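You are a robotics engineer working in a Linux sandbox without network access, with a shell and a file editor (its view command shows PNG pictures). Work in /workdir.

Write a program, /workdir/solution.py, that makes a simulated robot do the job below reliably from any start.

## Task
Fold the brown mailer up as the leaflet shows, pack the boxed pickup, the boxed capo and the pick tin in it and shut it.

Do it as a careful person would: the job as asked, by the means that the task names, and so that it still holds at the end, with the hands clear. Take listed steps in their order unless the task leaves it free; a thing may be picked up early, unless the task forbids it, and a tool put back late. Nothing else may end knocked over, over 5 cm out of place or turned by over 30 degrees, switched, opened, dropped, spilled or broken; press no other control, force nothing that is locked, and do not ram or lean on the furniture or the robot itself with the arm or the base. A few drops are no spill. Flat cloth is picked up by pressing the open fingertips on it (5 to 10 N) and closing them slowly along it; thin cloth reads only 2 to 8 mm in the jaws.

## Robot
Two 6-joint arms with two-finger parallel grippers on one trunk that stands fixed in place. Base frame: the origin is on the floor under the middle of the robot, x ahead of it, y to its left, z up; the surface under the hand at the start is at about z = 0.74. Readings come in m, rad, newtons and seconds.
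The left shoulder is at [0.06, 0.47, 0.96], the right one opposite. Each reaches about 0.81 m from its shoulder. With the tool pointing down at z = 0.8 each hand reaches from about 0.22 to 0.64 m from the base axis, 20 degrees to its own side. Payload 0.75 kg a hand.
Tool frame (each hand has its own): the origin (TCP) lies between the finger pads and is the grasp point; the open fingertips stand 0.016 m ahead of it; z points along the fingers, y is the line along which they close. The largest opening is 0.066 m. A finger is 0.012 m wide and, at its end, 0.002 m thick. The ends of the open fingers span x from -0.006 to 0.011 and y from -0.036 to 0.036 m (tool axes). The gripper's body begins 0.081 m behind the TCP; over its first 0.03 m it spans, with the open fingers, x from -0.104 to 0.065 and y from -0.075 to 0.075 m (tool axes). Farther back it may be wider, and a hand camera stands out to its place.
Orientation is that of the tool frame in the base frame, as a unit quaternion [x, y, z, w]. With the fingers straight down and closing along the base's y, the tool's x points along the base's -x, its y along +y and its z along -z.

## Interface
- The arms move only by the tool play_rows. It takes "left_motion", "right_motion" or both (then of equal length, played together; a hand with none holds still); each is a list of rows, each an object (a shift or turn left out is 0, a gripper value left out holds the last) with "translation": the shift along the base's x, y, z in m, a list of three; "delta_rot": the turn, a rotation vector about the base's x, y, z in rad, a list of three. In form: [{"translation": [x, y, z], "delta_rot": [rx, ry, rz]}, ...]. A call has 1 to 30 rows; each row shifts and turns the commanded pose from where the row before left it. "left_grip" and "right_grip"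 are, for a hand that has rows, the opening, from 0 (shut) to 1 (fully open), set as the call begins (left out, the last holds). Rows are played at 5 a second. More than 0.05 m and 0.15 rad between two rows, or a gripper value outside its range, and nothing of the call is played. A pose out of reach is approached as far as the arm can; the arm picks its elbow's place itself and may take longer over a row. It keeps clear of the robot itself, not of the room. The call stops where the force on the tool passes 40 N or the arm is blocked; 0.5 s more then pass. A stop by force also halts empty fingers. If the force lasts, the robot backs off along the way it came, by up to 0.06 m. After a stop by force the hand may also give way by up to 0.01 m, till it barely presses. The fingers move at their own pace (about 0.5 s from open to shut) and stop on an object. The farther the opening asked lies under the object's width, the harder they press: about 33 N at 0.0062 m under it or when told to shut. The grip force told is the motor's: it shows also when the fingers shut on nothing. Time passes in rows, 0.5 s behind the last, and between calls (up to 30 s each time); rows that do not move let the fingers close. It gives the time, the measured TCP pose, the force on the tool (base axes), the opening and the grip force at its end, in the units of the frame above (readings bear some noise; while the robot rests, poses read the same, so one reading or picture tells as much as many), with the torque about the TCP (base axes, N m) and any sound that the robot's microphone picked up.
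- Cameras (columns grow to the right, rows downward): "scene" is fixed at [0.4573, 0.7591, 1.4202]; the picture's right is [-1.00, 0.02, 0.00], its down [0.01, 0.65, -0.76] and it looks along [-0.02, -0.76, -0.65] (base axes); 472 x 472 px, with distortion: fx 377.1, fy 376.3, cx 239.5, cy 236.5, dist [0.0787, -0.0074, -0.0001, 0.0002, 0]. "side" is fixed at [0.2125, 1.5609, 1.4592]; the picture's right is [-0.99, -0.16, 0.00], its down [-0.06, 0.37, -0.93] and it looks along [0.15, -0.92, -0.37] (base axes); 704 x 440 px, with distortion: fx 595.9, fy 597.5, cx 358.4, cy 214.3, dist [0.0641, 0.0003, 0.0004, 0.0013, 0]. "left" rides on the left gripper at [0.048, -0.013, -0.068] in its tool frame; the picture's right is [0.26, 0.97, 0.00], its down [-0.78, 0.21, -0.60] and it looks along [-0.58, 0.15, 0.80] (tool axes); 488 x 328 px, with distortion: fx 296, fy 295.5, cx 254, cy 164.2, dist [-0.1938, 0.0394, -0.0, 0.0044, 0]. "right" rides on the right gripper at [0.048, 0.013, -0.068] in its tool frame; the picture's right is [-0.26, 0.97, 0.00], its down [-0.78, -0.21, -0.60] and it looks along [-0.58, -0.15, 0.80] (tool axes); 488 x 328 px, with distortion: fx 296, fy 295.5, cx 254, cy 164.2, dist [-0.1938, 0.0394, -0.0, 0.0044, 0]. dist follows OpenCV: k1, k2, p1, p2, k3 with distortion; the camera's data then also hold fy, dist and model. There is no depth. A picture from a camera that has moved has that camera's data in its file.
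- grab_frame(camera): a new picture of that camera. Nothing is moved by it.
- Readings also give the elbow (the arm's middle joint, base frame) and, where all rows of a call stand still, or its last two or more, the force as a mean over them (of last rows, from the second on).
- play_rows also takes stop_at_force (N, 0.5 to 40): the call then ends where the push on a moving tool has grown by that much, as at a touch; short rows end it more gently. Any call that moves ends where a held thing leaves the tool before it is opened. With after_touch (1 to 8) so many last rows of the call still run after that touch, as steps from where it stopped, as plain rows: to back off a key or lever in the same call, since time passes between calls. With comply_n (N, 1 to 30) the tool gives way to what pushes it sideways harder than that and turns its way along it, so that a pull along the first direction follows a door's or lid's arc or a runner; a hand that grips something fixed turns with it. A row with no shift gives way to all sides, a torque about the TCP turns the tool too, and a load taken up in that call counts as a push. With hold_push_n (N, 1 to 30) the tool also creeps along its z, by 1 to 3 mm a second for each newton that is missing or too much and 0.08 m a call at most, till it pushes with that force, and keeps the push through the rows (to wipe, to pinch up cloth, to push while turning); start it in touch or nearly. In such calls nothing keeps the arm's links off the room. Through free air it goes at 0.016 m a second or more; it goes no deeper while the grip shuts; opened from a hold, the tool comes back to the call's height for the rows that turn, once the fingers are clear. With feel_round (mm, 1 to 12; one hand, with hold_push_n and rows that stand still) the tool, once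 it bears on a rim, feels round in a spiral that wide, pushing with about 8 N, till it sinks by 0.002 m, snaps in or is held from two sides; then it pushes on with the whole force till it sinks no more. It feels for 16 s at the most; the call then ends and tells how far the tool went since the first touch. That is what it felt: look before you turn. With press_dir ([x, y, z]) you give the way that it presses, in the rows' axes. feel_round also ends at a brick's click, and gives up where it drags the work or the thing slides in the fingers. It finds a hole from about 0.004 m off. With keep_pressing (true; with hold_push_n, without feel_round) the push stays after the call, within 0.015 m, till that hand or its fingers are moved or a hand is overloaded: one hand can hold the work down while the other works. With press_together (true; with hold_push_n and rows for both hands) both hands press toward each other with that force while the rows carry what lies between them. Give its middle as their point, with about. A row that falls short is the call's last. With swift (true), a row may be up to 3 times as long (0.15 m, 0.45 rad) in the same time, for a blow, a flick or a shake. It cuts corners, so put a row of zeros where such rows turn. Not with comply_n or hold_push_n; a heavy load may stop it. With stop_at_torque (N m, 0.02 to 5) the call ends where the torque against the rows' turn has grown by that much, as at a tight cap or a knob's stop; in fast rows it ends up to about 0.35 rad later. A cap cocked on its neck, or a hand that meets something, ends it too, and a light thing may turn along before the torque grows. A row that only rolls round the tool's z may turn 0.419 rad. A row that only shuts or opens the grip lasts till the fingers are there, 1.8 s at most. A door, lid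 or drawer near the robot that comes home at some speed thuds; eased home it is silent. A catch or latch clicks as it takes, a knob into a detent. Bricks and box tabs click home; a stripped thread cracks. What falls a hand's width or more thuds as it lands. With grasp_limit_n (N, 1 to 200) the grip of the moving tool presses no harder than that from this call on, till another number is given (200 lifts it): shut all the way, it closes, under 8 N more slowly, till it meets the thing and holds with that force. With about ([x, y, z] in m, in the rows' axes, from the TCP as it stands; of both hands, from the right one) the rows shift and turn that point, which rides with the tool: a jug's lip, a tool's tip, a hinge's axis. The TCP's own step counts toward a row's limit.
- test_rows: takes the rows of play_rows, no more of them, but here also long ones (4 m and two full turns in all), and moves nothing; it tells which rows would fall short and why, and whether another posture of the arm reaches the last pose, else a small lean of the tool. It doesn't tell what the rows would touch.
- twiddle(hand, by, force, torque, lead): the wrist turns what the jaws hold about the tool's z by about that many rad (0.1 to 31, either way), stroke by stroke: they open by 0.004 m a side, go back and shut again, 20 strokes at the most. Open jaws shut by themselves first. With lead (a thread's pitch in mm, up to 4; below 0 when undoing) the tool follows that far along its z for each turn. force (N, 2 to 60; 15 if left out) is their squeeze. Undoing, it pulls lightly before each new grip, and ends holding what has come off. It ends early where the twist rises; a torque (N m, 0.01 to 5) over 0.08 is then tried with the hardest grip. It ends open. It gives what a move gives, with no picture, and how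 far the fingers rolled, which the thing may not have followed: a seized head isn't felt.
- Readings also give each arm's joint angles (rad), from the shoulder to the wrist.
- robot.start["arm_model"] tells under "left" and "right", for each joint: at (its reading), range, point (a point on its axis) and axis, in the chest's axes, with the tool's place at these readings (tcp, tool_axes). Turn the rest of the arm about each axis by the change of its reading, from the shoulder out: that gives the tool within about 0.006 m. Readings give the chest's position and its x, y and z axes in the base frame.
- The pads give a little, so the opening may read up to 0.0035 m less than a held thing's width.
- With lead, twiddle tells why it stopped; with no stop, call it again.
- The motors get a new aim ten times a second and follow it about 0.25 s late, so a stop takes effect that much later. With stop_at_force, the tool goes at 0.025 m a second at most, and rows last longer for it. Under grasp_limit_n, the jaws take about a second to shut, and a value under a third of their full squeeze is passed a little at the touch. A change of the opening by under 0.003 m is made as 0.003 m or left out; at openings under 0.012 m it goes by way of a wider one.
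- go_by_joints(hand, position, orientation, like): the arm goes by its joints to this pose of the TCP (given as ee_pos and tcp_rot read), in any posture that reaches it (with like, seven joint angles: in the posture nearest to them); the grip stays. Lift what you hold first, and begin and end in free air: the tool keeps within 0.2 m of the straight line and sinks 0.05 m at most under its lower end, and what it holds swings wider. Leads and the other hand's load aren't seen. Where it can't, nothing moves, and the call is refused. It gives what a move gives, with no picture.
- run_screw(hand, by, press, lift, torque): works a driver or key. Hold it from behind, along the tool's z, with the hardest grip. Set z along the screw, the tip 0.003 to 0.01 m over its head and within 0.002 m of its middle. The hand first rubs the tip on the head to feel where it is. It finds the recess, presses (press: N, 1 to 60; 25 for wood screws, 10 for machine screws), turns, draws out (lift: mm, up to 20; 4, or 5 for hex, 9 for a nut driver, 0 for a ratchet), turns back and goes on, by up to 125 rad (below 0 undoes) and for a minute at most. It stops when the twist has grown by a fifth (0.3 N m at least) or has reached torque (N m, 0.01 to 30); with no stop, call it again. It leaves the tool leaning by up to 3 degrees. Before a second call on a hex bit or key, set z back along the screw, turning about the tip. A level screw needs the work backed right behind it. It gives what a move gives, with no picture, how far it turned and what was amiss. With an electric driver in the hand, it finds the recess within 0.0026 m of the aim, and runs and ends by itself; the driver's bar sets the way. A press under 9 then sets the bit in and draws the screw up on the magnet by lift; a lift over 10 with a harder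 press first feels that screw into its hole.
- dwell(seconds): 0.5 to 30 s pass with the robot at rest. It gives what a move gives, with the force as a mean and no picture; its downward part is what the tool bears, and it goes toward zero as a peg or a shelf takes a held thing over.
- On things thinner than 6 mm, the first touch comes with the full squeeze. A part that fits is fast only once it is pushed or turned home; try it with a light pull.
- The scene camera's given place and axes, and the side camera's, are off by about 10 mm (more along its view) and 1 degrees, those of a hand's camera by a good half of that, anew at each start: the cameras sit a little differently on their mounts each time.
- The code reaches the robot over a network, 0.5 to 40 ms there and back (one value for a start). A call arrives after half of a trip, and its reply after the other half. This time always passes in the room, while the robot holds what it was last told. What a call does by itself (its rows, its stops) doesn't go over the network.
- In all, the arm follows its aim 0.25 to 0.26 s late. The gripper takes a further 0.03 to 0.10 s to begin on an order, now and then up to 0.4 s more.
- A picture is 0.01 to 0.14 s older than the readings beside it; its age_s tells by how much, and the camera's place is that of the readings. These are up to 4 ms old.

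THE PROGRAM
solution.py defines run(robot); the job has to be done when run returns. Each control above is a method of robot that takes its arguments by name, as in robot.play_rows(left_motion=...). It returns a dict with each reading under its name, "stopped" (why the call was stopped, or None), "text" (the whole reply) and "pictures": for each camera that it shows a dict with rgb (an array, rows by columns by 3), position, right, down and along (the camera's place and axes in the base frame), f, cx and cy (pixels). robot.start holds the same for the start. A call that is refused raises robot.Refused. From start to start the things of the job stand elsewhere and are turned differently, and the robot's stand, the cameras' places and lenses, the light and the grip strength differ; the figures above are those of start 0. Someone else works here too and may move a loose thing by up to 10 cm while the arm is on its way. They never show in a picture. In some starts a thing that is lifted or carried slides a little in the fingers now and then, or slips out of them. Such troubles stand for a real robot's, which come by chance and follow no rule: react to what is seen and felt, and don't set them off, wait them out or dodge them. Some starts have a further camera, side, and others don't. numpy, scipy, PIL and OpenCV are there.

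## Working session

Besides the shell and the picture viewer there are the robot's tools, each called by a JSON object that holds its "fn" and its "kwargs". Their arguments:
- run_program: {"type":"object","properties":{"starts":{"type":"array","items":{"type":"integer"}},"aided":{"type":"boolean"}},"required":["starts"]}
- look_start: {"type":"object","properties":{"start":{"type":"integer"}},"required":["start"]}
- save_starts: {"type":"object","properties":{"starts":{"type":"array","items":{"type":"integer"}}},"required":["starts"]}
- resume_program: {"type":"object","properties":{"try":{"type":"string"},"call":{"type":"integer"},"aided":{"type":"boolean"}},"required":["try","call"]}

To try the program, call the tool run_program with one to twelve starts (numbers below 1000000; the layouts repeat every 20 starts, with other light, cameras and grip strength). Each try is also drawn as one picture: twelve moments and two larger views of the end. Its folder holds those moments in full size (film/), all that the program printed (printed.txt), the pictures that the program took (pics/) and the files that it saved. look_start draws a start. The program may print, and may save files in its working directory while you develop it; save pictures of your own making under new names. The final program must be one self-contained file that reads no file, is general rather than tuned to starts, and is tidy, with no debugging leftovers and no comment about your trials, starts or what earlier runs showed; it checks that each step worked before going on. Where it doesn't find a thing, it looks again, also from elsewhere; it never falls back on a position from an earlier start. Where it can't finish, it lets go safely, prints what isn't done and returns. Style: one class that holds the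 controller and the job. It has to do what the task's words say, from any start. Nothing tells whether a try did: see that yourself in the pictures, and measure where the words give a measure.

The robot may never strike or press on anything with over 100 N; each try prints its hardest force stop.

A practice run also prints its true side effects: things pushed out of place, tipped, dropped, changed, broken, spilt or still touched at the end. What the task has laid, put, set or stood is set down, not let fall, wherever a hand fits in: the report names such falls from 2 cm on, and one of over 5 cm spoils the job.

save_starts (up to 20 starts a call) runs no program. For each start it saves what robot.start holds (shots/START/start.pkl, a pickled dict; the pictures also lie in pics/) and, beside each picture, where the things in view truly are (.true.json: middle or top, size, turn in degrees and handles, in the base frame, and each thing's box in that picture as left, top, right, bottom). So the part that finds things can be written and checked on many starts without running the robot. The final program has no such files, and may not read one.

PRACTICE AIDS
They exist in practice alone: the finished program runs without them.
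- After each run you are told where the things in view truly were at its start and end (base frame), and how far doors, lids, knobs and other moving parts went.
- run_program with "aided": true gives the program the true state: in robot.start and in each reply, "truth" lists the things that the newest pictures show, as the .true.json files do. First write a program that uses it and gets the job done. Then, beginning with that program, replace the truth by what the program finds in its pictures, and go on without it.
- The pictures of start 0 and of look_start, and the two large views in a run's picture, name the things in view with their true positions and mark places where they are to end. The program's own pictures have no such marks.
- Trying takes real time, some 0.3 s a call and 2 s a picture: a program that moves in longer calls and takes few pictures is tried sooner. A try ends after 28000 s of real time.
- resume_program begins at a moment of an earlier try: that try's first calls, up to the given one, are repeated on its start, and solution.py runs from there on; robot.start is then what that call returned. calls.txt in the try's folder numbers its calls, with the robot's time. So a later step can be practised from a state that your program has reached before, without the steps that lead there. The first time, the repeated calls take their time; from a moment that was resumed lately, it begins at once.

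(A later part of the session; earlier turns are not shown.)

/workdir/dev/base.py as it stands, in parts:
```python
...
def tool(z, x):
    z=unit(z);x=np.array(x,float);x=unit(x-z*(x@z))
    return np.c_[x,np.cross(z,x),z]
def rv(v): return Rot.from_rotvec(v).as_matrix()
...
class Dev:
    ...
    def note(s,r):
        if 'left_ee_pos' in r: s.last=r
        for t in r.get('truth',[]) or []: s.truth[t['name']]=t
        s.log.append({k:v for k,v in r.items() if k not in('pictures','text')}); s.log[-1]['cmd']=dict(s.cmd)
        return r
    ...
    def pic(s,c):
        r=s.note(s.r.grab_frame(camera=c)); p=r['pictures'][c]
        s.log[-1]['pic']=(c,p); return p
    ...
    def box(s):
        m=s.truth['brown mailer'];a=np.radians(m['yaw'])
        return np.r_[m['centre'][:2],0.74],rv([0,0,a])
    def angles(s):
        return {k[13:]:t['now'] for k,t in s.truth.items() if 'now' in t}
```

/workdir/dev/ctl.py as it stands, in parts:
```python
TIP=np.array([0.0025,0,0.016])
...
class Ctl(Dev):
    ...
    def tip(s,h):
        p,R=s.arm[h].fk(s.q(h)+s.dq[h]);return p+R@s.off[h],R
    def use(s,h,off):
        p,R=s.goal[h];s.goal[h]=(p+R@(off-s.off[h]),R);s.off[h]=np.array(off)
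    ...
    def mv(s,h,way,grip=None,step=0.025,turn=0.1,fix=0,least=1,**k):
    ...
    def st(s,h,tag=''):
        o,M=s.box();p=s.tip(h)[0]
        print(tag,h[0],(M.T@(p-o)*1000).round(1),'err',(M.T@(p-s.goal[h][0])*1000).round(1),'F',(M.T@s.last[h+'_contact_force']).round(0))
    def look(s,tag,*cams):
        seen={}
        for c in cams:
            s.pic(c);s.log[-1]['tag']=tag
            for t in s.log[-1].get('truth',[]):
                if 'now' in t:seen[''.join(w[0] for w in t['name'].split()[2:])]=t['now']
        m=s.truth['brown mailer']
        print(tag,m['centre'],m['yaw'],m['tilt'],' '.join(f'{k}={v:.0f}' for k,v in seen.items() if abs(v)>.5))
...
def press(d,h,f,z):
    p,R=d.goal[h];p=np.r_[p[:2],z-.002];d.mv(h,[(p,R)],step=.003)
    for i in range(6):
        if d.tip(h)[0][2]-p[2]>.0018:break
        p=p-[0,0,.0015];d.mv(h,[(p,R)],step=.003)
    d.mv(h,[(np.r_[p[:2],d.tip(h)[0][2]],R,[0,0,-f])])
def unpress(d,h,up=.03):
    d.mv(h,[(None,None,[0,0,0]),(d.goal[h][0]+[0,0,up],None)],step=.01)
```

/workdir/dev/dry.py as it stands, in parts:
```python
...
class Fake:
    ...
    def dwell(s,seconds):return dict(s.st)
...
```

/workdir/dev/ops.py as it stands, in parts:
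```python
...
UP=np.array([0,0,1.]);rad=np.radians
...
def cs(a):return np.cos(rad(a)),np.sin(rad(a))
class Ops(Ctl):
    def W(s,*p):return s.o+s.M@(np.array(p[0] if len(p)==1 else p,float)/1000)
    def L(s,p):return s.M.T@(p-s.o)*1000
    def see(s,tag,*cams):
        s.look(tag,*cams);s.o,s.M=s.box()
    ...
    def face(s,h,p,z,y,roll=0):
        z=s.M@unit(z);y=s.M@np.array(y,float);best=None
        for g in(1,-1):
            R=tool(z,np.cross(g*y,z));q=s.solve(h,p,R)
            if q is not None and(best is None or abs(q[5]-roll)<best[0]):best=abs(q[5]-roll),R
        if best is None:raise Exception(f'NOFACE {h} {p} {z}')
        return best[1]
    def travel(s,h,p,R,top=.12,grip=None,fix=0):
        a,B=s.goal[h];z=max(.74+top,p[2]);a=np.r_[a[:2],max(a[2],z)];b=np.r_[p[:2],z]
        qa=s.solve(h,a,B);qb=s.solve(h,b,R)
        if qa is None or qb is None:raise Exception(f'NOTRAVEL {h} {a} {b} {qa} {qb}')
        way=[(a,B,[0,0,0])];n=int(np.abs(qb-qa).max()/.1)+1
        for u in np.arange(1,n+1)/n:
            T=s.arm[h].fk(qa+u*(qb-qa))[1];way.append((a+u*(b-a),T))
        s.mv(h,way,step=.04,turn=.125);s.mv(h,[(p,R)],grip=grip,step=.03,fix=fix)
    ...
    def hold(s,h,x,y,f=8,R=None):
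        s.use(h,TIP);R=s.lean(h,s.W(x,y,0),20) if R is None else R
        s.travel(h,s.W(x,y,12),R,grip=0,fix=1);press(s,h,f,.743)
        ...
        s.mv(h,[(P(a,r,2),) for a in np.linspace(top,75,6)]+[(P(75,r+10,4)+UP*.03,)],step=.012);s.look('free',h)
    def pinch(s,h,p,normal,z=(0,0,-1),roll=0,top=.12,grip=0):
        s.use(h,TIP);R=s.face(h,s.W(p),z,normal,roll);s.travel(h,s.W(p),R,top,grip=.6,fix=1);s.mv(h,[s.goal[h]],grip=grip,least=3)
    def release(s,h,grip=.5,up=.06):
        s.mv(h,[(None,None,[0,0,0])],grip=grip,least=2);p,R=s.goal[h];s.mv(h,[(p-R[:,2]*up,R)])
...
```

```bash
cd /workdir && for i in 1 2 3 4 5 7; do echo "--- e$i"; cat dev/e$i.py; done; cat mk.sh
```

```text
--- e1
def run(robot):
    d=Dev(robot)
    o,M=d.box()
    print(robot.start['left_ee_pos'])
    D=tool([0,0,-1],[-1,0,0])
    d.move('left',[([0.33,0.12,0.85],D)],grip=0); d.show('left')
    # hysteresis
    for ax in range(3):
        for st in [0.002]*6+[-0.002]*10+[0.002]*4:
            v=np.zeros(3);v[ax]=st
            d.by('left',v); d.show('left',f'{ax} {st}')
    # views
    for z,y,x,t in [(0.93,0.05,0.33,-0.6),(0.9,0.1,0.45,-0.6),(0.88,0.2,0.33,-0.6),(0.88,0.05,0.3,-0.6),(0.88,0.05,0.27,-0.3),(0.88,0.0,0.33,0),(0.86,0.18,0.45,0),(0.86,0.05,0.45,0),(0.95,0.1,0.25,0),(1.0,0.1,0.35,-0.4)]:
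        d.move('left',[([x,y,z],tool([np.sin(t),0,-np.cos(t)],[-1,0,0]))]); d.show('left',(x,y,z)); d.pic('left')
    d.move('left',[([0.58,0.15,0.9],tool([0.4,0,-1],[-1,0,0]))],grip=1); d.pic('left')
    d.move('left',[([0.33,0.3,0.95],D)]); 
    for z,y,x,t in [(0.93,-0.05,0.33,-0.6),(0.9,-0.05,0.45,-0.6),(0.88,-0.15,0.33,-0.6),(0.88,0.0,0.3,-0.6),(0.88,0.0,0.33,0),(0.86,-0.1,0.45,0),(1.0,-0.05,0.35,-0.4)]:
        d.move('right',[([x,y,z],tool([np.sin(t),0,-np.cos(t)],[-1,0,0]))],grip=0); d.show('right',(x,y,z)); d.pic('right')
    d.save()
--- e2
def run(robot):
    d=Dev(robot)
    rng=np.random.default_rng(0)
    D=tool([0,0,-1],[-1,0,0])
    d.go('left',[0.33,0.3,0.95],D);d.go('right',[0.33,-0.3,0.95],D)
    for h,sg in(('left',1),('right',-1)):
        n=0
        while n<28:
            p=np.array([rng.uniform(.27,.45),sg*rng.uniform(-0.08,.25),rng.uniform(.83,.92)])
            R=rv([rng.uniform(-.9,.1)*sg,rng.uniform(-.4,.4),0])@rv([0,0,rng.uniform(-1.2,1.2)])@D
            A=d.arm[h];q=A.ik(p,R,np.array(d.last[h+'_joint angles'])[IDX])
            if np.linalg.norm(A.fk(q)[0]-p)>1e-3 or q[2]<0.3 or not .4<q[4]<2.1 or abs(q[5])>2.9:continue
            n+=1
            d.move(h,[(p,R)]);d.pic(h)
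            d.by(h,rng.normal(size=3)*0.004)
        d.move(h,[([0.33,0.3*sg,0.95],D)])
    d.save()
--- e3
def run(robot):
    d=Ctl(robot);d.setup(DQ33)
    o,M=d.box();W=lambda *p:o+M@(np.array(p)/1000);T=lambda z,x:M@tool(z,x)
    # gripper shape
    d.mv('left',[([0.35,0.14,0.88],tool([0,-0.81,-0.58],[0,0.58,-0.81]))],grip=1,fix=3)
    for a in (0,np.pi/2,-np.pi/2):
        d.mv('right',[([0.37,-0.06,0.84],rv([0,0,a])@tool([0,0,-1],[-1,0,0]))],grip=0.5,fix=3);d.st('right');d.pic('left')
    d.mv('left',[([0.35,0.2,0.96],None)],grip=1,fix=3)
    for a in (-np.pi/2,0):
        d.mv('right',[([0.37,-0.06,0.84],rv([0,0,a])@tool([0,0,-1],[-1,0,0]))],grip=0.5,fix=3);d.st('right');d.pic('left')
    for g in (1,.75,.5,.25,0):
        d.by('left',[0,0,0],3,grip=g);d.pic('left')
    # hold
    Rr=T([-.5,0,-1],[0,-1,0])
    d.mv('right',[(W(30,0,30),Rr)],grip=0,fix=4);d.st('right')
    for z in (15,10,5,0,-5,-10):
        d.mv('right',[(W(30,0,z),Rr)],step=.005);d.st('right',z)
    Rl=T([1,0,-1],[0,-1,0])
    lo=lambda R:R[:,1]*0.034*np.sign(R[2,1])
    d.mv('left',[(W(-255,0,80)+lo(Rl),Rl)],grip=1);d.mv('left',[(W(-255,0,15)+lo(Rl),Rl)],fix=4);d.st('left')
    for z in (8,4,0,-4):
        d.mv('left',[(W(-255,0,z)+lo(Rl),Rl)],step=.005);d.st('left',z)
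    d.look('down','left','scene')
    for x in (-250,-245,-240,-235,-230,-220):
        d.mv('left',[(W(x,0,-4)+lo(Rl),Rl)],step=.005);d.st('left',x);d.look(x,'left')
    for z in (5,15,30):
        d.mv('left',[(W(-220,0,z)+lo(Rl),Rl)],step=.005);d.st('left',z);d.look(z,'left')
    d.look('end','scene','side')
    d.save()
--- e4
def main(d):
    d.setup(DQ33)
    o,M=d.box();W=lambda *p:o+M@(np.array(p)/1000);T=lambda z,x:M@tool(z,x)
    # turn the blank by dragging it at the front left ear
    d.mv('left',[(W(-100,0,60),T([0,0,-1],[0,-1,0])),(W(-100,0,10),None)],grip=0,fix=1)
    press(d,'left',6);d.st('left')
    d.mv('left',[(d.goal['left'][0]+[.06,.04,0],rv([0,0,-.38])@d.goal['left'][1])],step=.005,turn=.03);d.st('left');d.look('drag','scene')
    unpress(d,'left');d.mv('left',[([.33,.3,.85],None)]);d.look('up','scene')
    o,M=d.box()
    Rr=T([-.5,0,-1],[-1,0,0])
    d.mv('right',[(W(60,0,60),Rr),(W(60,0,10),Rr)],grip=0,fix=1)
    press(d,'right',8);d.st('right');d.look('hold','scene');o,M=d.box()
    Rl=T([1,0,-1.7],[0,-1,0])
    d.use('left',TIP+[0,-0.034*np.sign(Rl[2,1]),0])
    d.mv('left',[(W(-252,0,80),Rl),(W(-252,0,7),Rl)],grip=1,fix=3);d.st('left')
    press(d,'left',1,.0015);d.st('left');d.look('down','left')
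    for i in range(3):
        d.mv('right',[(d.goal['right'][0]+M@[-.005,0,0],None)],step=.003);d.st('right');d.st('left');d.look('push','left')
    p0=M.T@(d.tip('left')[0]-o)*1000;d.push['left']=M@[2,0,0]
    for a in (8,16,30,45,60):
        a_=np.radians(a)
        d.mv('left',[(W(p0[0]+68-68*np.cos(a_),0,p0[2]+68*np.sin(a_)),Rl)],step=.003);d.st('left',a);d.look(a,'left')
    d.look('top','scene','side');d.push['left']=np.zeros(3)
    d.mv('left',[(W(-176-90*np.cos(a_),0,90*np.sin(a_)),Rl),(W(-260,0,80),Rl)],step=.005);d.look('free','left','scene')
    d.note(d.r.dwell(seconds=10));d.look('10s','left','side')
--- e5
def main(d):
    rng=np.random.default_rng(1)
    D0=tool([0,0,-1],[-1,0,0])
    d.go('left',[0.33,0.3,0.95],D0);d.go('right',[0.33,-0.3,0.95],D0)
    def both(rows):
        n=max(len(r) for r in rows.values());z={'translation':[0,0,0],'delta_rot':[0,0,0]}
        for h in rows:
            rows[h]=rows[h]+[z]*(n-len(rows[h]));p,R=d.cmd[h]
            for w in rows[h]: p=p+w['translation'];R=rv(w['delta_rot'])@R
            d.cmd[h]=(p,R)
        r=d.note(d.r.play_rows(left_motion=rows['left'],right_motion=rows['right']))
        if r['stopped']:print(r['stopped'])
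    for k in range(16):
        Q={};rows={}
        for h,sg in(('left',1),('right',-1)):
            while 1:
                p=np.array([rng.uniform(.3,.52),sg*rng.uniform(.1,.32),rng.uniform(.83,.9)])
                R=rv([rng.uniform(-.9,.1)*sg,rng.uniform(-.6,.2),0])@rv([0,0,rng.uniform(-1.2,1.2)])@D0
                A=d.arm[h];q=A.ik(p,R,np.array(d.last[h+'_joint angles'])[IDX])
                if np.linalg.norm(A.fk(q)[0]-p)<1e-3 and q[2]>0.3 and .4<q[4]<2.1 and abs(q[5])<2.9:break
            Q[h]=q;rows[h]=d.rows(*d.cmd[h],[(p,R)],.03,.12)
        both(rows)
        s=np.array([1,1,-1,1,1,1])*rng.choice([-1,1],6);s[2]=-s[1]
        for u in (.04,.045,.05,.04,.03,.02,.01,.005,0,-.005,.005,.015,.025,.03,.035):
            both({h:d.rows(*d.cmd[h],[d.arm[h].fk(Q[h]+s*u)],.03,.12) for h in Q});d.log[-1].update(k=k,u=u,s=s,qc={h:Q[h]+s*u for h in Q})
--- e7
def main(d):
    d.setup(DQ33)
    o,M=d.box();W=lambda *p:o+M@(np.array(p)/1000);T=lambda z,x:M@tool(z,x)
    Rr=T([-.7,.3,-1],[-1,0,0])
    d.mv('right',[(W(70,91,60),Rr),(W(70,91,12),Rr)],grip=0,fix=1)
    press(d,'right',8,.743);d.st('right');d.look('hold','scene');o,M=d.box()
    Rl=T([.22,0,-1],[0,-1,0])
    d.use('left',TIP+[0,-0.034*np.sign(Rl[2,1]),0])
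    d.mv('left',[(W(-168,91,80),Rl),(W(-168,91,10),Rl)],grip=1,fix=3);d.st('left')
    press(d,'left',2,.74);d.st('left')
    z=d.goal['left'][0][2]*1000-740
    d.mv('left',[(W(-159,91,z),None,M@[4,0,-1])],step=.002);d.st('left')
    def P(a,r,t=0):
        a=np.radians(a);return W(-100-r*np.cos(a)-t*np.sin(a),91,1.5+r*np.sin(a)-t*np.cos(a))
    d.mv('left',[(P(a,59,1),None,M@[5,0,0]) for a in(3,10,20,30)],step=.004);d.st('left');d.look(30,'left')
    d.mv('left',[(P(25,66),None,[0,0,0]),(W(-166,91,3),)],step=.006);d.look('free','left')
    u=Rl[:,2]*.008
    d.mv('left',[(P(10,59,1)+u,None,M@[3,0,0])],step=.004);d.st('left');d.look('in','left')
    for a in (25,40,55,70):
        d.mv('left',[(P(a-7,59,1)+u,),(P(a,59,1)+u,None,M@[3 if a<45 else 0,0,0])],step=.004);d.st('left');d.look(a,'left')
    for top in (90,110,130,150,165,178):
        o,M=d.box()
        d.mv('left',[(P(a,48,2),) for a in np.linspace(70,top,8)],step=.006);d.look(top,'left')
        d.mv('left',[(P(a,48,2),) for a in np.linspace(top,60,8)],step=.01);d.look('free','left')
        if top==110:unpress(d,'right')
    d.mv('left',[(P(50,80),)],step=.01)
    d.note(d.r.dwell(seconds=30));d.look('30s','left')
cat dev/base.py dev/ctl.py dev/ops.py dev/$1.py > solution.py
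```

```bash
cd /workdir && python3 dev/trace.py 020 left 8:22; python3 dev/trace.py 020 right 8:14; sed -n 1,25p runs/020_start33/calls.txt | cut -c1-150; python3 dev/sheet.py 020 0:4
```

```text
8 pic held 
9 [-255.     1.6  120.7] F [ 7.8  3.6 -2.2] lat [5.5 3.3 1.2] e [  7 -19   6   6 -11   8] w 66
10 [-255.6    0.7   10.4] F [1.7 1.6 4. ] lat [1.7 1.1 0.4] e [  3  -2   6  22 -10 -18] w 66
11 [-256.     0.1    9.1] F [0.5 1.2 5.4] lat [0.5 0.4 0.1] e [  3  -4   3  18  -6 -19] w 66
12 [-254.     0.6    9.6] F [-0.9 -1.2 -7.9] lat [-1.6 -0.6 -0.4] e [  4 -19 -10  -1  -2   9] w 66
13 [-252.4    1.2    1. ] F [-10.2  -1.   24.6] lat [-9.4 -2.8 -2.2] e [  4  10  -7  -5 -13  12] w 66
14 [-252.7    1.     1.3] F [ 5.2  2.3 -5.4] lat [4.1 2.4 1. ] e [ -1 -16   3  19   5 -25] w 66
15 [-245.9    2.3    1.4] F [-18.   -3.   19.5] lat [-15.6  -3.2  -3.7] e [ 13   0 -23 -23 -18  41] w 66
16 [-238.9    1.3   33.8] F [-9.2 -0.7 -7.7] lat [-9.8 -0.3 -2.4] e [ 14 -25 -26  -9 -10  16] w 66
17 [-259.     1.9    2.5] F [-0.2  1.7  3.2] lat [-0.2  0.8 -0. ] e [  0  -4   1  20   0 -30] w 66
18 [-202.9    1.8   58.1] F [-8.9 -1.8  1.5] lat [-6.4 -1.3 -1.5] e [  6  -6 -12  -3   2   8] w 66
19 pic 70 lwt=1 liw=1
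20 [-130.1    0.2   12.9] F [-8.1 -1.1  3.7] lat [-7.6 -1.2 -1.7] e [  3  -5 -11  -1  -9  -2] w 66
21 pic top lwt=1 liw=1
8 pic held 
9 [139.5  -0.1   6.1] F [-3.7  8.  12.2] lat [-4.4  9.7  4.2] e [ 2  9 13 -1 19  0] w 0
10 [139.6  -0.1   6.1] F [-3.7  7.3 11.7] lat [-4.5  9.1  4. ] e [ 3  9 12 -1 19  1] w 0
11 [139.7  -0.3   6.1] F [-3.6  6.8 11.5] lat [-4.5  8.6  3.8] e [ 3 10 12 -1 20  1] w 0
12 [139.7  -0.3   6.1] F [-5.3  7.1 11.9] lat [-6.2  8.8  4.2] e [ 3 10 12 -1 20  1] w 0
13 [140.2   0.5   6. ] F [-3.6  6.3 11.4] lat [-4.6  8.5  3.8] e [ 3 10 11 -1 20  1] w 0
1 2.2 s go_by_joints
2 3.6 s go_by_joints
3 6.9 s play_rows
4 8.2 s play_rows
5 8.9 s play_rows
6 10.3 s play_rows
7 11.4 s play_rows
8 11.4 s grab_frame
9 13.4 s play_rows
10 14.7 s play_rows
11 15.4 s play_rows
12 16.2 s play_rows
13 17.7 s play_rows
14 18.5 s play_rows
15 20.0 s play_rows
16 22.9 s play_rows
17 25.2 s play_rows
18 29.7 s play_rows
19 29.7 s grab_frame
20 34.3 s play_rows
21 34.3 s grab_frame
22 37.9 s play_rows
23 37.9 s grab_frame
24 39.8 s play_rows
25 41.2 s play_rows
11
```

```bash
cd /workdir && cat > dev/g1.py <<'EOF'
def drag(d):
    d.hold('left',-100,0,6,R=d.M@tool([0,0,-1],[0,-1,0]))
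    d.mv('left',[(d.goal['left'][0]+[.10,.04,0],rv([0,0,-.45])@d.goal['left'][1])],step=.008,turn=.04);unpress(d,'left',.08);d.see('dragged','scene')
def start(d,h,e,u,tilt,gap=6):
    u=np.array([*u,0.]);e=np.array([*e,0.])
    R=d.face(h,d.W(e),-np.tan(rad(tilt))*u-UP,u);d.use(h,TIP+[0,-0.034*np.sign(R[2,1]),0])
    d.travel(h,d.W(e+u*gap+UP*8),R,grip=1,fix=1,top=.07);press(d,h,2,.741);d.st(h,'down')
    return u,d.goal[h][0].copy(),R
def diag(d,h,e,u,slope=.6):
    u,p,R=start(d,h,e,u,8);U=d.M@u
    d.mv(h,[(p-U*.009,None,[0,0,-.5])],step=.003);d.look('in',h)
    for k in(4,10,18,28):
        d.mv(h,[(p-U*(.009+k/slope/1000)+UP*k/1000,None,[0,0,0])],step=.002);d.look(k,h)
    d.mv(h,[(d.goal[h][0]+U*.03,),(d.goal[h][0]+U*.03+UP*.05,)]);d.see('free',h,'scene')
def pivot(d,h,e,u,F=3,N=9,top=35):
    u,p,R=start(d,h,e,u,7);U=d.M@u
    d.mv(h,[(p-U*.009,None,[0,0,-.5])],step=.003);d.look('in',h)
    d.mv(h,[(None,None,[0,0,-N])],least=2)
    d.mv(h,[d.goal[h]],grip=0,grasp_limit_n=F,least=4);print('w',d.last[h+'_gripper_width'],d.last[h+'_gripper_force'])
    ax=np.cross(U,UP);d.use(h,TIP+[0,0.034*np.sign(R[2,1]),0]);q=np.r_[d.goal[h][0][:2],p[2]+.003]
    for a in(3,0,-3,-8,-20,-top):
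        d.mv(h,[(q,rv(ax*rad(7-a))@R)],turn=.02 if a>-5 else .06,step=.002);d.st(h,a);print('w',d.last[h+'_gripper_width'],d.last[h+'_gripper_force'],end=' ');d.look(a,h)
    d.mv(h,[(None,None,[0,0,0]),(q+UP*.005,)],grip=1,grasp_limit_n=200,least=2);d.mv(h,[(q+UP*.07+U*.02,)]);d.see('free',h,'scene')
def t1(d):diag(d,'left',(-158.5,91),(-1,0))
def t2(d):diag(d,'left',(-244.5,10),(-1,0))
def t3(d):pivot(d,'left',(-153,203),(-1,0))
def t4(d):pivot(d,'left',(0,-120.7),(0,-1))
STAGES=[drag,t1,t2,t3,t4];RESUME=None
EOF
sh mk.sh g1; python3 dev/dry.py 33
```

```text
33 ok 72
```

{"fn": "run_program", "kwargs": {"starts": [33], "aided": true}}

```text
start 33: the program crashed; ended at 73 s after 65 calls; force stops 0; side effects: order box left dust is still touched; picture: runs/021_start33/film.png
truly, at the start (base frame, m): brown mailer middle [0.318, 0.037, 0.741], turned -68.0 degrees; boxed pickup middle [0.357, -0.29, 0.76], turned -87.0 degrees; brown mailer inside top [0.321, 0.038, 0.743], turned -68.0 degrees; boxed capo middle [0.511, -0.283, 0.758], turned -87.0 degrees; pick tin middle [0.434, -0.286, 0.757], turned -87.0 degrees; brown mailer back wall middle [0.407, 0.073, 0.741], turned to -0.0 degrees (shut 90.0, open 0.0); brown mailer front wall middle [0.229, 0.001, 0.741], turned to 0.0 degrees (shut 90.0, open 0.0); brown mailer right outer wall middle [0.369, -0.091, 0.741], turned to 0.0 degrees (shut 90.0, open 0.0); brown mailer right back ear middle [0.453, -0.046, 0.741], turned to 0.0 degrees (shut 90.0, open 0.0); brown mailer left back ear middle [0.358, 0.19, 0.741], turned to 0.0 degrees (shut 90.0, open 0.0); brown mailer left outer wall middle [0.266, 0.165, 0.741], turned to 0.0 degrees (shut 90.0, open 0.0); brown mailer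 lid middle [0.495, 0.108, 0.741], turned to -0.0 degrees (shut 90.0, open 0.0); brown mailer right wall top middle [0.383, -0.126, 0.741], turned to 0.0 degrees (shut 90.0, open 0.0); brown mailer right front ear middle [0.277, -0.117, 0.741], turned to -0.0 degrees (shut 90.0, open 0.0); red goods board middle [0.432, -0.287, 0.744], turned -87.0 degrees; brown mailer left front ear middle [0.182, 0.12, 0.741], turned to -0.0 degrees (shut 90.0, open 0.0)
truly, at the end (base frame, m): brown mailer middle [0.373, 0.039, 0.742], turned -87.0 degrees; boxed pickup middle [0.357, -0.29, 0.76], turned -87.0 degrees; brown mailer inside top [0.377, 0.039, 0.743], turned -87.0 degrees; boxed capo middle [0.511, -0.283, 0.758], turned -87.0 degrees; pick tin middle [0.434, -0.286, 0.757], turned -87.0 degrees; brown mailer left lid wing middle [0.557, 0.167, 0.741], turned to 0.0 degrees (shut 90.0, open 0.0); brown mailer left back ear middle [0.46, 0.172, 0.742], turned to 0.2 degrees (shut 90.0, open 0.0); brown mailer lid middle [0.563, 0.05, 0.741], turned to 0.0 degrees (shut 90.0, open 0.0); brown mailer tuck flap middle [0.654, 0.055, 0.742], turned to 0.1 degrees (shut 90.0, open 0.0); brown mailer back wall middle [0.469, 0.044, 0.742], turned to -0.0 degrees (shut 90.0, open 0.0); mailer leaflet middle [0.771, 0.182, 0.873], turned -77.0 degrees; brown mailer left outer wall middle [0.365, 0.177, 0.742], turned to 0.0 degrees (shut 90.0, open 0.0); brown mailer left wall top middle [0.363, 0.214, 0.742], turned to -0.0 degrees (shut 90.0, open 0.0); red goods board middle [0.432, -0.287, 0.744], turned -87.0 degrees; brown mailer left inner wall middle [0.361, 0.252, 0.742], turned to -0.0 degrees (shut 90.0, open 0.0); brown mailer right lid wing middle [0.57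, -0.068, 0.742], turned to 0.0 degrees (shut 90.0, open 0.0)
truly, parts that move: brown mailer back wall turns from 90 (shut) to 0 (open) degrees: -0 at the start, -0 to -0 on the way, -0 at the end; brown mailer front wall turns from 90 (shut) to 0 (open) degrees: 0 at the start, 0 to 0 on the way, -0 at the end; brown mailer right outer wall turns from 90 (shut) to 0 (open) degrees: 0 at the start, 0 to 0 on the way, -0 at the end; brown mailer right back ear turns from 90 (shut) to 0 (open) degrees: 0 at the start, 0 to 0 on the way, 0 at the end; brown mailer left back ear turns from 90 (shut) to 0 (open) degrees: 0 at the start, 0 to 0.2 on the way, 0.2 at the end; brown mailer left outer wall turns from 90 (shut) to 0 (open) degrees: 0 at the start, 0 to 0 on the way, 0 at the end; brown mailer lid turns from 90 (shut) to 0 (open) degrees: -0 at the start, -0 to -0 on the way, 0 at the end; brown mailer right wall top turns from 90 (shut) to 0 (open) degrees: 0 at the start, 0 to 0 on the way, 0 at the end
dragged [0.372, 0.061, 0.742] -87.0 0 
CHECK drag 11
down l [-164.8   89.7    0.5] err [-0.3 -1.3  0.2] F [ 7. 10. -2.]
in [0.372, 0.061, 0.742] -87.0 0 
4 [0.371, 0.052, 0.742] -87.0 0 
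10 [0.371, 0.05, 0.742] -87.0 0 
18 [0.371, 0.05, 0.742] -87.0 0 
28 [0.371, 0.05, 0.742] -87.0 0 
free [0.371, 0.05, 0.742] -87.0 0 
CHECK t1 31
down l [-251.4    9.5    0.4] err [-0.9 -0.5  0.2] F [ 1.  2. -1.]
in [0.371, 0.05, 0.742] -87.0 0 
4 [0.373, 0.038, 0.742] -86.0 0 
10 [0.373, 0.038, 0.742] -86.0 0 
18 [0.373, 0.038, 0.742] -86.0 0 
28 [0.373, 0.038, 0.742] -86.0 0 
free [0.373, 0.038, 0.742] -86.0 0 
CHECK t2 51
down l [-158.3  203.7    0.6] err [0.7 0.7 0.1] F [2. 2. 2.]
in [0.373, 0.038, 0.742] -86.0 0 
w 0.0504 2.6
3 l [-96.9 207.    3.9] err [-10.9   5.5   0.3] F [-10. -12.  19.]
w 0.0452 12.7 3 [0.373, 0.038, 0.742] -87.0 0 llw=2
0 l [-90.  206.4   3. ] err [-5.   5.  -0.5] F [-5. -5. 15.]
w 0.0312 1.1 0 [0.373, 0.039, 0.742] -87.0 0 
Traceback (most recent call last):
  File "solution.py", line 241, in run
    f(d);A=d.arm;d.arm=None;d.check(f.__name__);d.arm=A
    ~^^^
  File "solution.py", line 268, in t3
    def t3(d):pivot(d,'left',(-153,203),(-1,0))
              ~~~~~^^^^^^^^^^^^^^^^^^^^^^^^^^^^
  File "solution.py", line 264, in pivot
    d.mv(h,[(q,rv(ax*rad(7-a))@R)],turn=.02 if a>-5 else .06,step=.002);d.st(h,a);print('w',d.last[h+'_gripper_width'],d.last[h+'_gripper_force'],end=' ');d.look(a,h)
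    ~~~~^^^^^^^^^^^^^^^^^^^^^^^^^^^^^^^^^^^^^^^^^^^^^^^^^^^^^^^^^^^^^^^
  File "solution.py", line 119, in mv
    r=s.play(h,s.plan(h,way,step,turn,least),grip,**k)
               ~~~~~~^^^^^^^^^^^^^^^^^^^^^^^
  File "solution.py", line 109, in plan
    if np.linalg.norm(A.fk(qn)[0]-t)>1e-3 or (qn<A.rng[:,0]).any() or (qn>A.rng[:,1]).any():raise Exception(f'UNREACH {h} {t} {qn}')
                                                                                            ^^^^^^^^^^^^^^^^^^^^^^^^^^^^^^^^^^^^^^^^
Exception: UNREACH left [0.5699 0.1677 0.7613] [ 0.5498  1.2243  0.4978 -0.0425  1.4507  0.6245]
```

```bash
cd /workdir && cat > dev/g2.py <<'EOF'
def drag(d):pass
def ang(d,h,n):
    d.pic(h);return d.angles().get(n)
def trial(d,h,e,u,tilt,F,step,n):
    u=np.array([*u,0.]);e=np.array([*e,0.]);U=d.M@u
    R=d.face(h,d.W(e),-np.tan(rad(tilt))*u-UP,u);d.use(h,TIP+[0,-0.034*np.sign(R[2,1]),0])
    if np.linalg.norm(d.goal[h][0]-d.W(e))>.05:d.travel(h,d.W(e+u*5+UP*8),R,grip=1,fix=1,top=.07)
    else:d.mv(h,[(d.goal[h][0]+UP*.004,None,[0,0,0])],grip=1,grasp_limit_n=200,least=3);d.mv(h,[(d.W(e+u*5+UP*8),R)],fix=1)
    p=d.W(e+u*5-UP*1.);d.mv(h,[(p,R)],step=.004);z0=d.tip(h)[0][2]
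    d.mv(h,[(p,R)],grip=.3,grasp_limit_n=F,least=4);out=[]
    for k in(0,2,5,10):
        if k:d.mv(h,[(p+UP*(k+1)/1000,R)],step=step)
        t=d.L(d.tip(h)[0])-e;w=d.last[h+'_gripper_width']*1000
        a=ang(d,h,n);out.append(f"[x{t@u-(66-w)/2:.1f} z{t[2]:.1f} w{w:.0f} f{d.last[h+'_gripper_force']:.1f} a{a}]")
    d.o,d.M=d.box();print(tilt,F,step,*out,d.o[:2])
def t1(d):
    d.hold('right',120,0);d.see('held','scene')
    for tilt,F,step in((12,1,.001),(12,2,.001),(12,4,.001),(4,1,.001),(4,2,.001),(4,4,.001),(4,2,.005),(22,2,.001),(12,2,.005)):
        trial(d,'left',(-244.5,0),(-1,0),tilt,F,step,'left inner wall')
    d.look('end','left')
STAGES=[drag,t1];RESUME=('021_start33','drag')
EOF
sh mk.sh g2; grep -n "^11 " runs/021_start33/calls.txt
```

```text
11:11 17.3 s dwell
```

{"fn": "resume_program", "kwargs": {"try": "021_start33", "call": 11, "aided": true}}

```text
start 33: the program ran to its end; ended at 156 s after 114 calls; force stops 0; side effects: order box right side is still touched; order box left inner is still touched; picture: runs/022_start33/film.png
truly, at the start (base frame, m): brown mailer middle [0.318, 0.037, 0.741], turned -68.0 degrees; boxed pickup middle [0.357, -0.29, 0.76], turned -87.0 degrees; brown mailer inside top [0.321, 0.038, 0.743], turned -68.0 degrees; boxed capo middle [0.511, -0.283, 0.758], turned -87.0 degrees; pick tin middle [0.434, -0.286, 0.757], turned -87.0 degrees; brown mailer back wall middle [0.407, 0.073, 0.741], turned to -0.0 degrees (shut 90.0, open 0.0); brown mailer front wall middle [0.229, 0.001, 0.741], turned to 0.0 degrees (shut 90.0, open 0.0); brown mailer right outer wall middle [0.369, -0.091, 0.741], turned to 0.0 degrees (shut 90.0, open 0.0); brown mailer right back ear middle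 [0.453, -0.046, 0.741], turned to 0.0 degrees (shut 90.0, open 0.0); brown mailer left back ear middle [0.358, 0.19, 0.741], turned to 0.0 degrees (shut 90.0, open 0.0); brown mailer left outer wall middle [0.266, 0.165, 0.741], turned to 0.0 degrees (shut 90.0, open 0.0); brown mailer lid middle [0.495, 0.108, 0.741], turned to -0.0 degrees (shut 90.0, open 0.0); brown mailer right wall top middle [0.383, -0.126, 0.741], turned to 0.0 degrees (shut 90.0, open 0.0); brown mailer right front ear middle [0.277, -0.117, 0.741], turned to -0.0 degrees (shut 90.0, open 0.0); red goods board middle [0.432, -0.287, 0.744], turned -87.0 degrees; brown mailer left front ear middle [0.182, 0.12, 0.741], turned to -0.0 degrees (shut 90.0, open 0.0)
truly, at the end (base frame, m): brown mailer middle [0.377, 0.056, 0.742], turned -89.0 degrees; boxed pickup middle [0.357, -0.29, 0.76], turned -87.0 degrees; brown mailer inside top [0.381, 0.056, 0.743], turned -89.0 degrees; boxed capo middle [0.511, -0.283, 0.758], turned -87.0 degrees; pick tin middle [0.434, -0.286, 0.757], turned -87.0 degrees; brown mailer left inner wall middle [0.371, 0.269, 0.749], turned to 1.4 degrees (shut 90.0, open 0.0); brown mailer right outer wall middle [0.38, -0.082, 0.741], turned to 0.0 degrees (shut 90.0, open 0.0); brown mailer left wall top middle [0.372, 0.232, 0.746], turned to 1.6 degrees (shut 90.0, open 0.0); brown mailer right wall top middle [0.381, -0.119, 0.741], turned to 0.1 degrees (shut 90.0, open 0.0); brown mailer left outer wall middle [0.373, 0.194, 0.743], turned to 3.1 degrees (shut 90.0, open 0.0); brown mailer right inner wall middle [0.382, -0.157, 0.742], turned to -0.0 degrees (shut 90.0, open 0.0); brown mailer right back ear middle [0.474, -0.069, 0.741], turned to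 0.0 degrees (shut 90.0, open 0.0); brown mailer right front ear middle [0.285, -0.073, 0.742], turned to 0.0 degrees (shut 90.0, open 0.0); brown mailer left back ear middle [0.468, 0.186, 0.742], turned to 0.0 degrees (shut 90.0, open 0.0); brown mailer left front ear middle [0.279, 0.182, 0.742], turned to 0.0 degrees (shut 90.0, open 0.0); brown mailer front wall middle [0.281, 0.054, 0.742], turned to 0.0 degrees (shut 90.0, open 0.0)
truly, parts that move: brown mailer back wall turns from 90 (shut) to 0 (open) degrees: -0 at the start, -0 to -0 on the way, -0 at the end; brown mailer front wall turns from 90 (shut) to 0 (open) degrees: 0 at the start, 0 to 0 on the way, 0 at the end; brown mailer right outer wall turns from 90 (shut) to 0 (open) degrees: 0 at the start, 0 to 0 on the way, 0 at the end; brown mailer right back ear turns from 90 (shut) to 0 (open) degrees: 0 at the start, 0 to 0 on the way, 0 at the end; brown mailer left back ear turns from 90 (shut) to 0 (open) degrees: 0 at the start, 0 to 0 on the way, 0 at the end; brown mailer left outer wall turns from 90 (shut) to 0 (open) degrees: 0 at the start, 0 to 3.3 on the way, 3.1 at the end; brown mailer lid turns from 90 (shut) to 0 (open) degrees: -0 at the start, -0 to -0 on the way, 0 at the end; brown mailer right wall top turns from 90 (shut) to 0 (open) degrees: 0 at the start, 0 to 0.1 on the way, 0.1 at the end
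held [0.373, 0.062, 0.742] -87.0 0 
12 1 0.001 [x4.4 z-0.6 w56 f0.6 a-0.0] [x1.0 z-0.4 w46 f0.7 a-0.0] [x1.1 z2.3 w46 f0.6 a0.0] [x0.9 z8.1 w46 f0.5 a0.9] [0.372 0.06 ]
12 2 0.001 [x2.1 z-0.5 w57 f1.5 a0.9] [x1.5 z-0.2 w51 f2.2 a0.9] [x1.3 z2.7 w51 f2.3 a0.9] [x1.2 z8.8 w50 f1.5 a1.6] [0.373 0.059]
12 4 0.001 [x1.8 z-1.1 w50 f2.0 a1.1] [x1.6 z-1.1 w46 f2.7 a1.1] [x1.2 z3.3 w46 f3.1 a1.1] [x0.9 z8.2 w43 f2.2 a2.1] [0.373 0.058]
4 1 0.001 [x4.8 z-0.1 w62 f1.0 a1.1] [x2.6 z0.3 w55 f1.1 a1.3] [x2.5 z2.9 w55 f1.2 a1.3] [x2.3 z7.5 w49 f2.2 a1.4] [0.374 0.058]
4 2 0.001 [x4.3 z0.0 w62 f1.2 a1.2] [x2.3 z0.7 w56 f1.2 a1.4] [x2.2 z3.6 w56 f1.3 a1.4] [x1.5 z9.7 w52 f1.8 a2.0] [0.375 0.058]
4 4 0.001 [x4.6 z-0.6 w50 f2.6 a0.4] [x1.9 z-0.0 w44 f2.6 a0.2] [x1.9 z1.2 w38 f3.4 a0.6] [x1.7 z7.0 w37 f2.3 a0.6] [0.375 0.057]
4 2 0.005 [x4.5 z-0.3 w64 f1.9 a0.7] [x2.8 z0.8 w54 f1.7 a0.7] [x2.6 z3.2 w54 f1.7 a0.7] [x2.1 z8.5 w50 f1.9 a1.3] [0.376 0.057]
22 2 0.001 [x1.2 z-3.5 w43 f1.3 a1.2] [x0.7 z-2.2 w40 f3.1 a1.2] [x0.8 z0.7 w40 f2.7 a1.2] [x0.2 z5.5 w39 f2.7 a2.3] [0.376 0.057]
12 2 0.005 [x1.9 z-0.9 w54 f1.8 a1.1] [x1.7 z-0.0 w51 f1.8 a1.1] [x1.5 z2.6 w51 f2.2 a1.1] [x1.5 z7.8 w50 f1.3 a1.3] [0.377 0.056]
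end [0.377, 0.056, 0.742] -89.0 0 liw=1 lwt=2 low=3
CHECK t1 125
```

```bash
cd /workdir && cat > dev/g3.py <<'EOF'
def drag(d):pass
def lift(s,h,hinge,u,L,top,wait=0,w=0,r=46,first=45):
    u=np.array([*u,0.]);hinge=np.array([*hinge,0.])
    R=s.face(h,s.W(hinge+u*(L+w)),-.27*u-UP,u);sg=-np.sign(R[2,1]);s.use(h,TIP+[0,sg*.033,0])
    def P(a,r,t=0):
        c,n=cs(a);C,N=cs(a/2);return s.W(hinge+u*(r*c+t*n+w*C)+UP*(1+r*n-t*c+w*N))
    def tell(tag):print(tag,'w',round(s.last[h+'_gripper_width']*1000),s.last[h+'_gripper_force'],end=' ');s.look('',h)
    s.travel(h,s.W(hinge+u*(L+w+5)+UP*8),R,grip=1,fix=1,top=.08)
    p=s.W(hinge+u*(L+w+5)-UP*1);s.mv(h,[(p,R)],step=.004)
    s.mv(h,[(p,R)],grip=.4,grasp_limit_n=1.5,least=3)
    s.mv(h,[(p+UP*.005,R)],step=.0015);tell('up')
    for b in((10,20),(30,first)):
        s.mv(h,[(P(a,L)+R[:,1]*sg*.006,) for a in b],step=.004);tell(b[-1])
    s.mv(h,[s.goal[h]],grip=1,grasp_limit_n=200,least=2)
    s.mv(h,[(P(first-5,L+10),),(P(20,L+10),),(P(0,L+8)+UP*.002,)],step=.01);tell('back')
    R2=s.face(h,s.W(hinge+u*(L+w)),-.7*u-UP,u)
    s.mv(h,[(s.goal[h][0]+UP*.001,R2)])
    for k in(1,2,3):
        s.mv(h,[(s.W(hinge+u*(L+w+8-k*17)+UP*(4+k*k*3)),)],step=.005);tell(f'scoop{k}')
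    s.mv(h,[(P(75,r,2),R)]+[(P(a,r,2),) for a in np.linspace(85,top,10)],step=.008);tell('top')
    if wait:s.note(s.r.dwell(seconds=wait))
    s.mv(h,[(P(a,r,2),) for a in np.linspace(top,75,6)]+[(P(75,r+10,4)+UP*.03,)],step=.012);tell('free')
def hook(d):
    d.hold('right',120,0);d.see('held','scene')
    lift(d,'left',(-172.4,0),(-1,0),65.4,176,w=6.7)
def roll(d):
    h='left';d.see('s','scene','side')
    d.pinch(h,(-178,0,50),(1,0,0));R=d.goal[h][1];ax=d.M[:,1];d.look('pinch',h)
    def P(a,b):
        c,n=cs(a);C,N=cs((a+b)/2);c2,n2=cs(b)
        return d.W(-103.2-69.2*c-6.7*C-44*c2,0,1.5+69.2*n+6.7*N+44*n2),rv(ax*rad(b-90))@R
    d.mv(h,[P(a,min(90+a,140)) for a in np.linspace(0,90,13)],step=.012);d.look('up',h,'side');d.note(d.r.dwell(seconds=10))
    d.mv(h,[P(a,140) for a in np.linspace(90,55,5)],step=.012);d.release(h);d.see('free',h,'scene','side')
STAGES=[drag,hook,roll];RESUME=('021_start33','drag')
EOF
sh mk.sh g3
```

```text
(no output)
```

{"fn": "resume_program", "kwargs": {"try": "021_start33", "call": 11, "aided": true}}

```text
start 33: the program crashed; ended at 64 s after 38 calls; force stops 0; side effects: order box right side is still touched; picture: runs/023_start33/film.png
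truly, at the start (base frame, m): brown mailer middle [0.318, 0.037, 0.741], turned -68.0 degrees; boxed pickup middle [0.357, -0.29, 0.76], turned -87.0 degrees; brown mailer inside top [0.321, 0.038, 0.743], turned -68.0 degrees; boxed capo middle [0.511, -0.283, 0.758], turned -87.0 degrees; pick tin middle [0.434, -0.286, 0.757], turned -87.0 degrees; brown mailer back wall middle [0.407, 0.073, 0.741], turned to -0.0 degrees (shut 90.0, open 0.0); brown mailer front wall middle [0.229, 0.001, 0.741], turned to 0.0 degrees (shut 90.0, open 0.0); brown mailer right outer wall middle [0.369, -0.091, 0.741], turned to 0.0 degrees (shut 90.0, open 0.0); brown mailer right back ear middle [0.453, -0.046, 0.741], turned to 0.0 degrees (shut 90.0, open 0.0); brown mailer left back ear middle [0.358, 0.19, 0.741], turned to 0.0 degrees (shut 90.0, open 0.0); brown mailer left outer wall middle [0.266, 0.165, 0.741], turned to 0.0 degrees (shut 90.0, open 0.0); brown mailer lid middle [0.495, 0.108, 0.741], turned to -0.0 degrees (shut 90.0, open 0.0); brown mailer right wall top middle [0.383, -0.126, 0.741], turned to 0.0 degrees (shut 90.0, open 0.0); brown mailer right front ear middle [0.277, -0.117, 0.741], turned to -0.0 degrees (shut 90.0, open 0.0); red goods board middle [0.432, -0.287, 0.744], turned -87.0 degrees; brown mailer left front ear middle [0.182, 0.12, 0.741], turned to -0.0 degrees (shut 90.0, open 0.0)
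truly, at the end (base frame, m): brown mailer middle [0.38, 0.049, 0.742], turned -88.0 degrees; boxed pickup middle [0.357, -0.29, 0.76], turned -87.0 degrees; boxed capo middle [0.511, -0.283, 0.758], turned -87.0 degrees; pick tin middle [0.434, -0.286, 0.757], turned -87.0 degrees; brown mailer right outer wall middle [0.385, -0.089, 0.741], turned to -0.0 degrees (shut 90.0, open 0.0); brown mailer left inner wall middle [0.372, 0.251, 0.785], turned to 3.3 degrees (shut 90.0, open 0.0); brown mailer left wall top middle [0.373, 0.222, 0.763], turned to 18.0 degrees (shut 90.0, open 0.0); brown mailer right wall top middle [0.386, -0.127, 0.742], turned to 0.2 degrees (shut 90.0, open 0.0); brown mailer left outer wall middle [0.374, 0.186, 0.751], turned to 16.1 degrees (shut 90.0, open 0.0); brown mailer right inner wall middle [0.388, -0.164, 0.742], turned to 0.0 degrees (shut 90.0, open 0.0); brown mailer right front ear middle [0.29, -0.082, 0.742], turned to 0.7 degrees (shut 90.0, open 0.0); brown mailer right back ear middle [0.479, -0.075, 0.742], turned to 0.7 degrees (shut 90.0, open 0.0); brown mailer left back ear middle [0.469, 0.18, 0.742], turned to 0.0 degrees (shut 90.0, open 0.0); brown mailer left front ear middle [0.28, 0.173, 0.742], turned to 0.0 degrees (shut 90.0, open 0.0); brown mailer front wall middle [0.284, 0.046, 0.742], turned to 0.0 degrees (shut 90.0, open 0.0); brown mailer back wall middle [0.476, 0.053, 0.742], turned to 0.0 degrees (shut 90.0, open 0.0)
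truly, parts that move: brown mailer back wall turns from 90 (shut) to 0 (open) degrees: -0 at the start, -0 to -0 on the way, 0 at the end; brown mailer front wall turns from 90 (shut) to 0 (open) degrees: 0 at the start, 0 to 0 on the way, 0 at the end; brown mailer right outer wall turns from 90 (shut) to 0 (open) degrees: 0 at the start, 0 to 0.7 on the way, -0 at the end; brown mailer right back ear turns from 90 (shut) to 0 (open) degrees: 0 at the start, 0 to 0.7 on the way, 0.7 at the end; brown mailer left back ear turns from 90 (shut) to 0 (open) degrees: 0 at the start, 0 to 0 on the way, 0 at the end; brown mailer left outer wall turns from 90 (shut) to 0 (open) degrees: 0 at the start, -0.1 to 26.5 on the way, 16.1 at the end; brown mailer lid turns from 90 (shut) to 0 (open) degrees: -0 at the start, -0 to -0 on the way, 0 at the end; brown mailer right wall top turns from 90 (shut) to 0 (open) degrees: 0 at the start, 0 to 0.2 on the way, 0.2 at the end
held [0.373, 0.062, 0.742] -87.0 0 
up w 41 1.6  [0.373, 0.06, 0.742] -87.0 0 low=2
20 w 42 1.7  [0.373, 0.06, 0.742] -87.0 0 liw=5 lwt=5 low=4
45 w 42 1.6  [0.374, 0.059, 0.741] -87.0 0 liw=17 lwt=23 low=1
back w 66 0.0  [0.374, 0.059, 0.742] -87.0 0 liw=1 lwt=5
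scoop1 w 66 0.5  [0.374, 0.059, 0.742] -87.0 0 liw=3 lwt=7 low=1
scoop2 w 66 0.6  [0.374, 0.059, 0.742] -87.0 0 liw=6 lwt=11 low=6
scoop3 w 66 0.1  [0.374, 0.059, 0.743] -87.0 1 liw=10 row=1 lwt=15 low=11 rfe=1 rbe=1
top w 66 1.5  [0.381, 0.049, 0.741] -89.0 0 low=21 lwt=43 liw=8 rfe=1 rbe=1
free w 66 0.1  [0.38, 0.049, 0.743] -88.0 1 row=1 liw=5 lwt=22 rfe=1 rbe=1 low=26
CHECK hook 43
s [0.38, 0.049, 0.743] -88.0 1 row=1 liw=5 lwt=22 rfe=1 rbe=1 low=26
pinch [0.38, 0.049, 0.742] -88.0 0 liw=3 lwt=18 low=16 rfe=1 rbe=1
Traceback (most recent call last):
  File "solution.py", line 241, in run
    f(d);A=d.arm;d.arm=None;d.check(f.__name__);d.arm=A
    ~^^^
  File "solution.py", line 274, in roll
    d.mv(h,[P(a,min(90+a,140)) for a in np.linspace(0,90,13)],step=.012);d.look('up',h,'side');d.note(d.r.dwell(seconds=10))
    ~~~~^^^^^^^^^^^^^^^^^^^^^^^^^^^^^^^^^^^^^^^^^^^^^^^^^^^^^^^^^^^^^^^^
  File "solution.py", line 119, in mv
    r=s.play(h,s.plan(h,way,step,turn,least),grip,**k)
               ~~~~~~^^^^^^^^^^^^^^^^^^^^^^^
  File "solution.py", line 109, in plan
    if np.linalg.norm(A.fk(qn)[0]-t)>1e-3 or (qn<A.rng[:,0]).any() or (qn>A.rng[:,1]).any():raise Exception(f'UNREACH {h} {t} {qn}')
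                                                                                            ^^^^^^^^^^^^^^^^^^^^^^^^^^^^^^^^^^^^^^^^
Exception: UNREACH left [0.3803 0.1129 0.8549] [ 1.0027  1.3168  0.2358 -0.5524  2.3074  0.8149]
```

```bash
cd /workdir && python3 - <<'EOF'
s=open('dev/ops.py').read()
a=s.index("    def lift(");b=s.index("    def pinch(")
new='''    def tell(s,h,tag):print(tag,'w',round(s.last[h+'_gripper_width']*1000),s.last[h+'_gripper_force'],end=' ');s.look('',h)
    def lift(s,h,hinge,u,L,top,wait=0,w=0,r=42,first=45,tilt=15,ov=7):
        u=np.array([*u,0.]);hinge=np.array([*hinge,0.])
        R=s.face(h,s.W(hinge+u*(L+w)),-np.tan(rad(tilt))*u-UP,u);sg=-np.sign(R[2,1]);s.use(h,TIP+[0,sg*.033,0])
        def P(a,r,t=0):
            c,n=cs(a);C,N=cs(a/2);return s.W(hinge+u*(r*c+t*n+w*C)+UP*(1+r*n-t*c+w*N))
        s.travel(h,s.W(hinge+u*(L+w+5)+UP*8),R,grip=1,fix=1,top=.08)
        p=s.W(hinge+u*(L+w+5)-UP*1);s.mv(h,[(p,R)],step=.004)
        s.mv(h,[(p,R)],grip=.3,grasp_limit_n=1.5,least=3)
        s.mv(h,[(p+UP*.005,R)],step=.0015);out=R[:,1]*sg
        s.mv(h,[(P(a,L)+out*.010,) for a in np.linspace(8,first,5)],step=.004);s.tell(h,first)
        s.mv(h,[s.goal[h]],grip=1,grasp_limit_n=200,least=2)
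        s.mv(h,[(P(first-5,L+12),),(P(20,L+12),),(P(0,L+8)+UP*.001,)],step=.01);s.tell(h,'back')
        s.mv(h,[s.goal[h]],grip=.3,grasp_limit_n=1.5,least=4);s.tell(h,'on')
        s.mv(h,[(P(a,L)+out*.010+R[:,2]*ov/1000,) for a in np.linspace(15,55,5)],step=.005);s.tell(h,55)
        g=s.last[h+'_gripper_width'];s.use(h,TIP+[0,sg*g/2,0]);s.mv(h,[s.goal[h]],grip=g/.066,grasp_limit_n=200)
        R2=rv(np.cross(s.M@u,UP)*rad(tilt-4))@R
        s.mv(h,[(P(65,L)+R[:,2]*(ov+2)/1000,),(P(90,r+4,2),R2)],step=.005);s.tell(h,90)
        s.mv(h,[(P(a,r,2),) for a in(100,110,120)],step=.006);s.tell(h,120)
        s.mv(h,[(P(a,r,2),R) for a in np.linspace(130,top,5)],step=.008);s.tell(h,'top')
        if wait:s.note(s.r.dwell(seconds=wait))
        s.mv(h,[(P(a,r,2),) for a in np.linspace(top,75,6)]+[(P(75,r+10,4)+UP*.03,)],step=.012);s.tell(h,'free')
'''
open('dev/ops.py','w').write(s[:a]+new+s[b:])
EOF
cat > dev/g3.py <<'EOF'
def drag(d):pass
def hook(d):
    d.hold('right',120,0);d.see('held','scene')
    d.lift('left',(-172.4,0),(-1,0),65.4,176,w=6.7,first=55)
def roll(d):
    h='left';d.see('s','scene','side')
    d.pinch(h,(-178,0,50),(1,0,0));R=d.goal[h][1];ax=d.M[:,1];d.look('pinch',h)
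    def P(a,b):
        c,n=cs(a);C,N=cs((a+b)/2);c2,n2=cs(b)
        return d.W(-103.2-69.2*c-6.7*C-44*c2,0,1.5+69.2*n+6.7*N+44*n2),rv(ax*rad(b-90))@R
    d.mv(h,[P(a,min(90+a,122)) for a in np.linspace(0,90,13)],step=.012);d.look('up',h,'side');d.note(d.r.dwell(seconds=10))
    d.mv(h,[P(a,122) for a in np.linspace(90,55,5)],step=.012);d.release(h);d.see('free',h,'scene','side')
STAGES=[drag,hook,roll];RESUME=('021_start33','drag')
EOF
sh mk.sh g3
```

```text
(no output)
```

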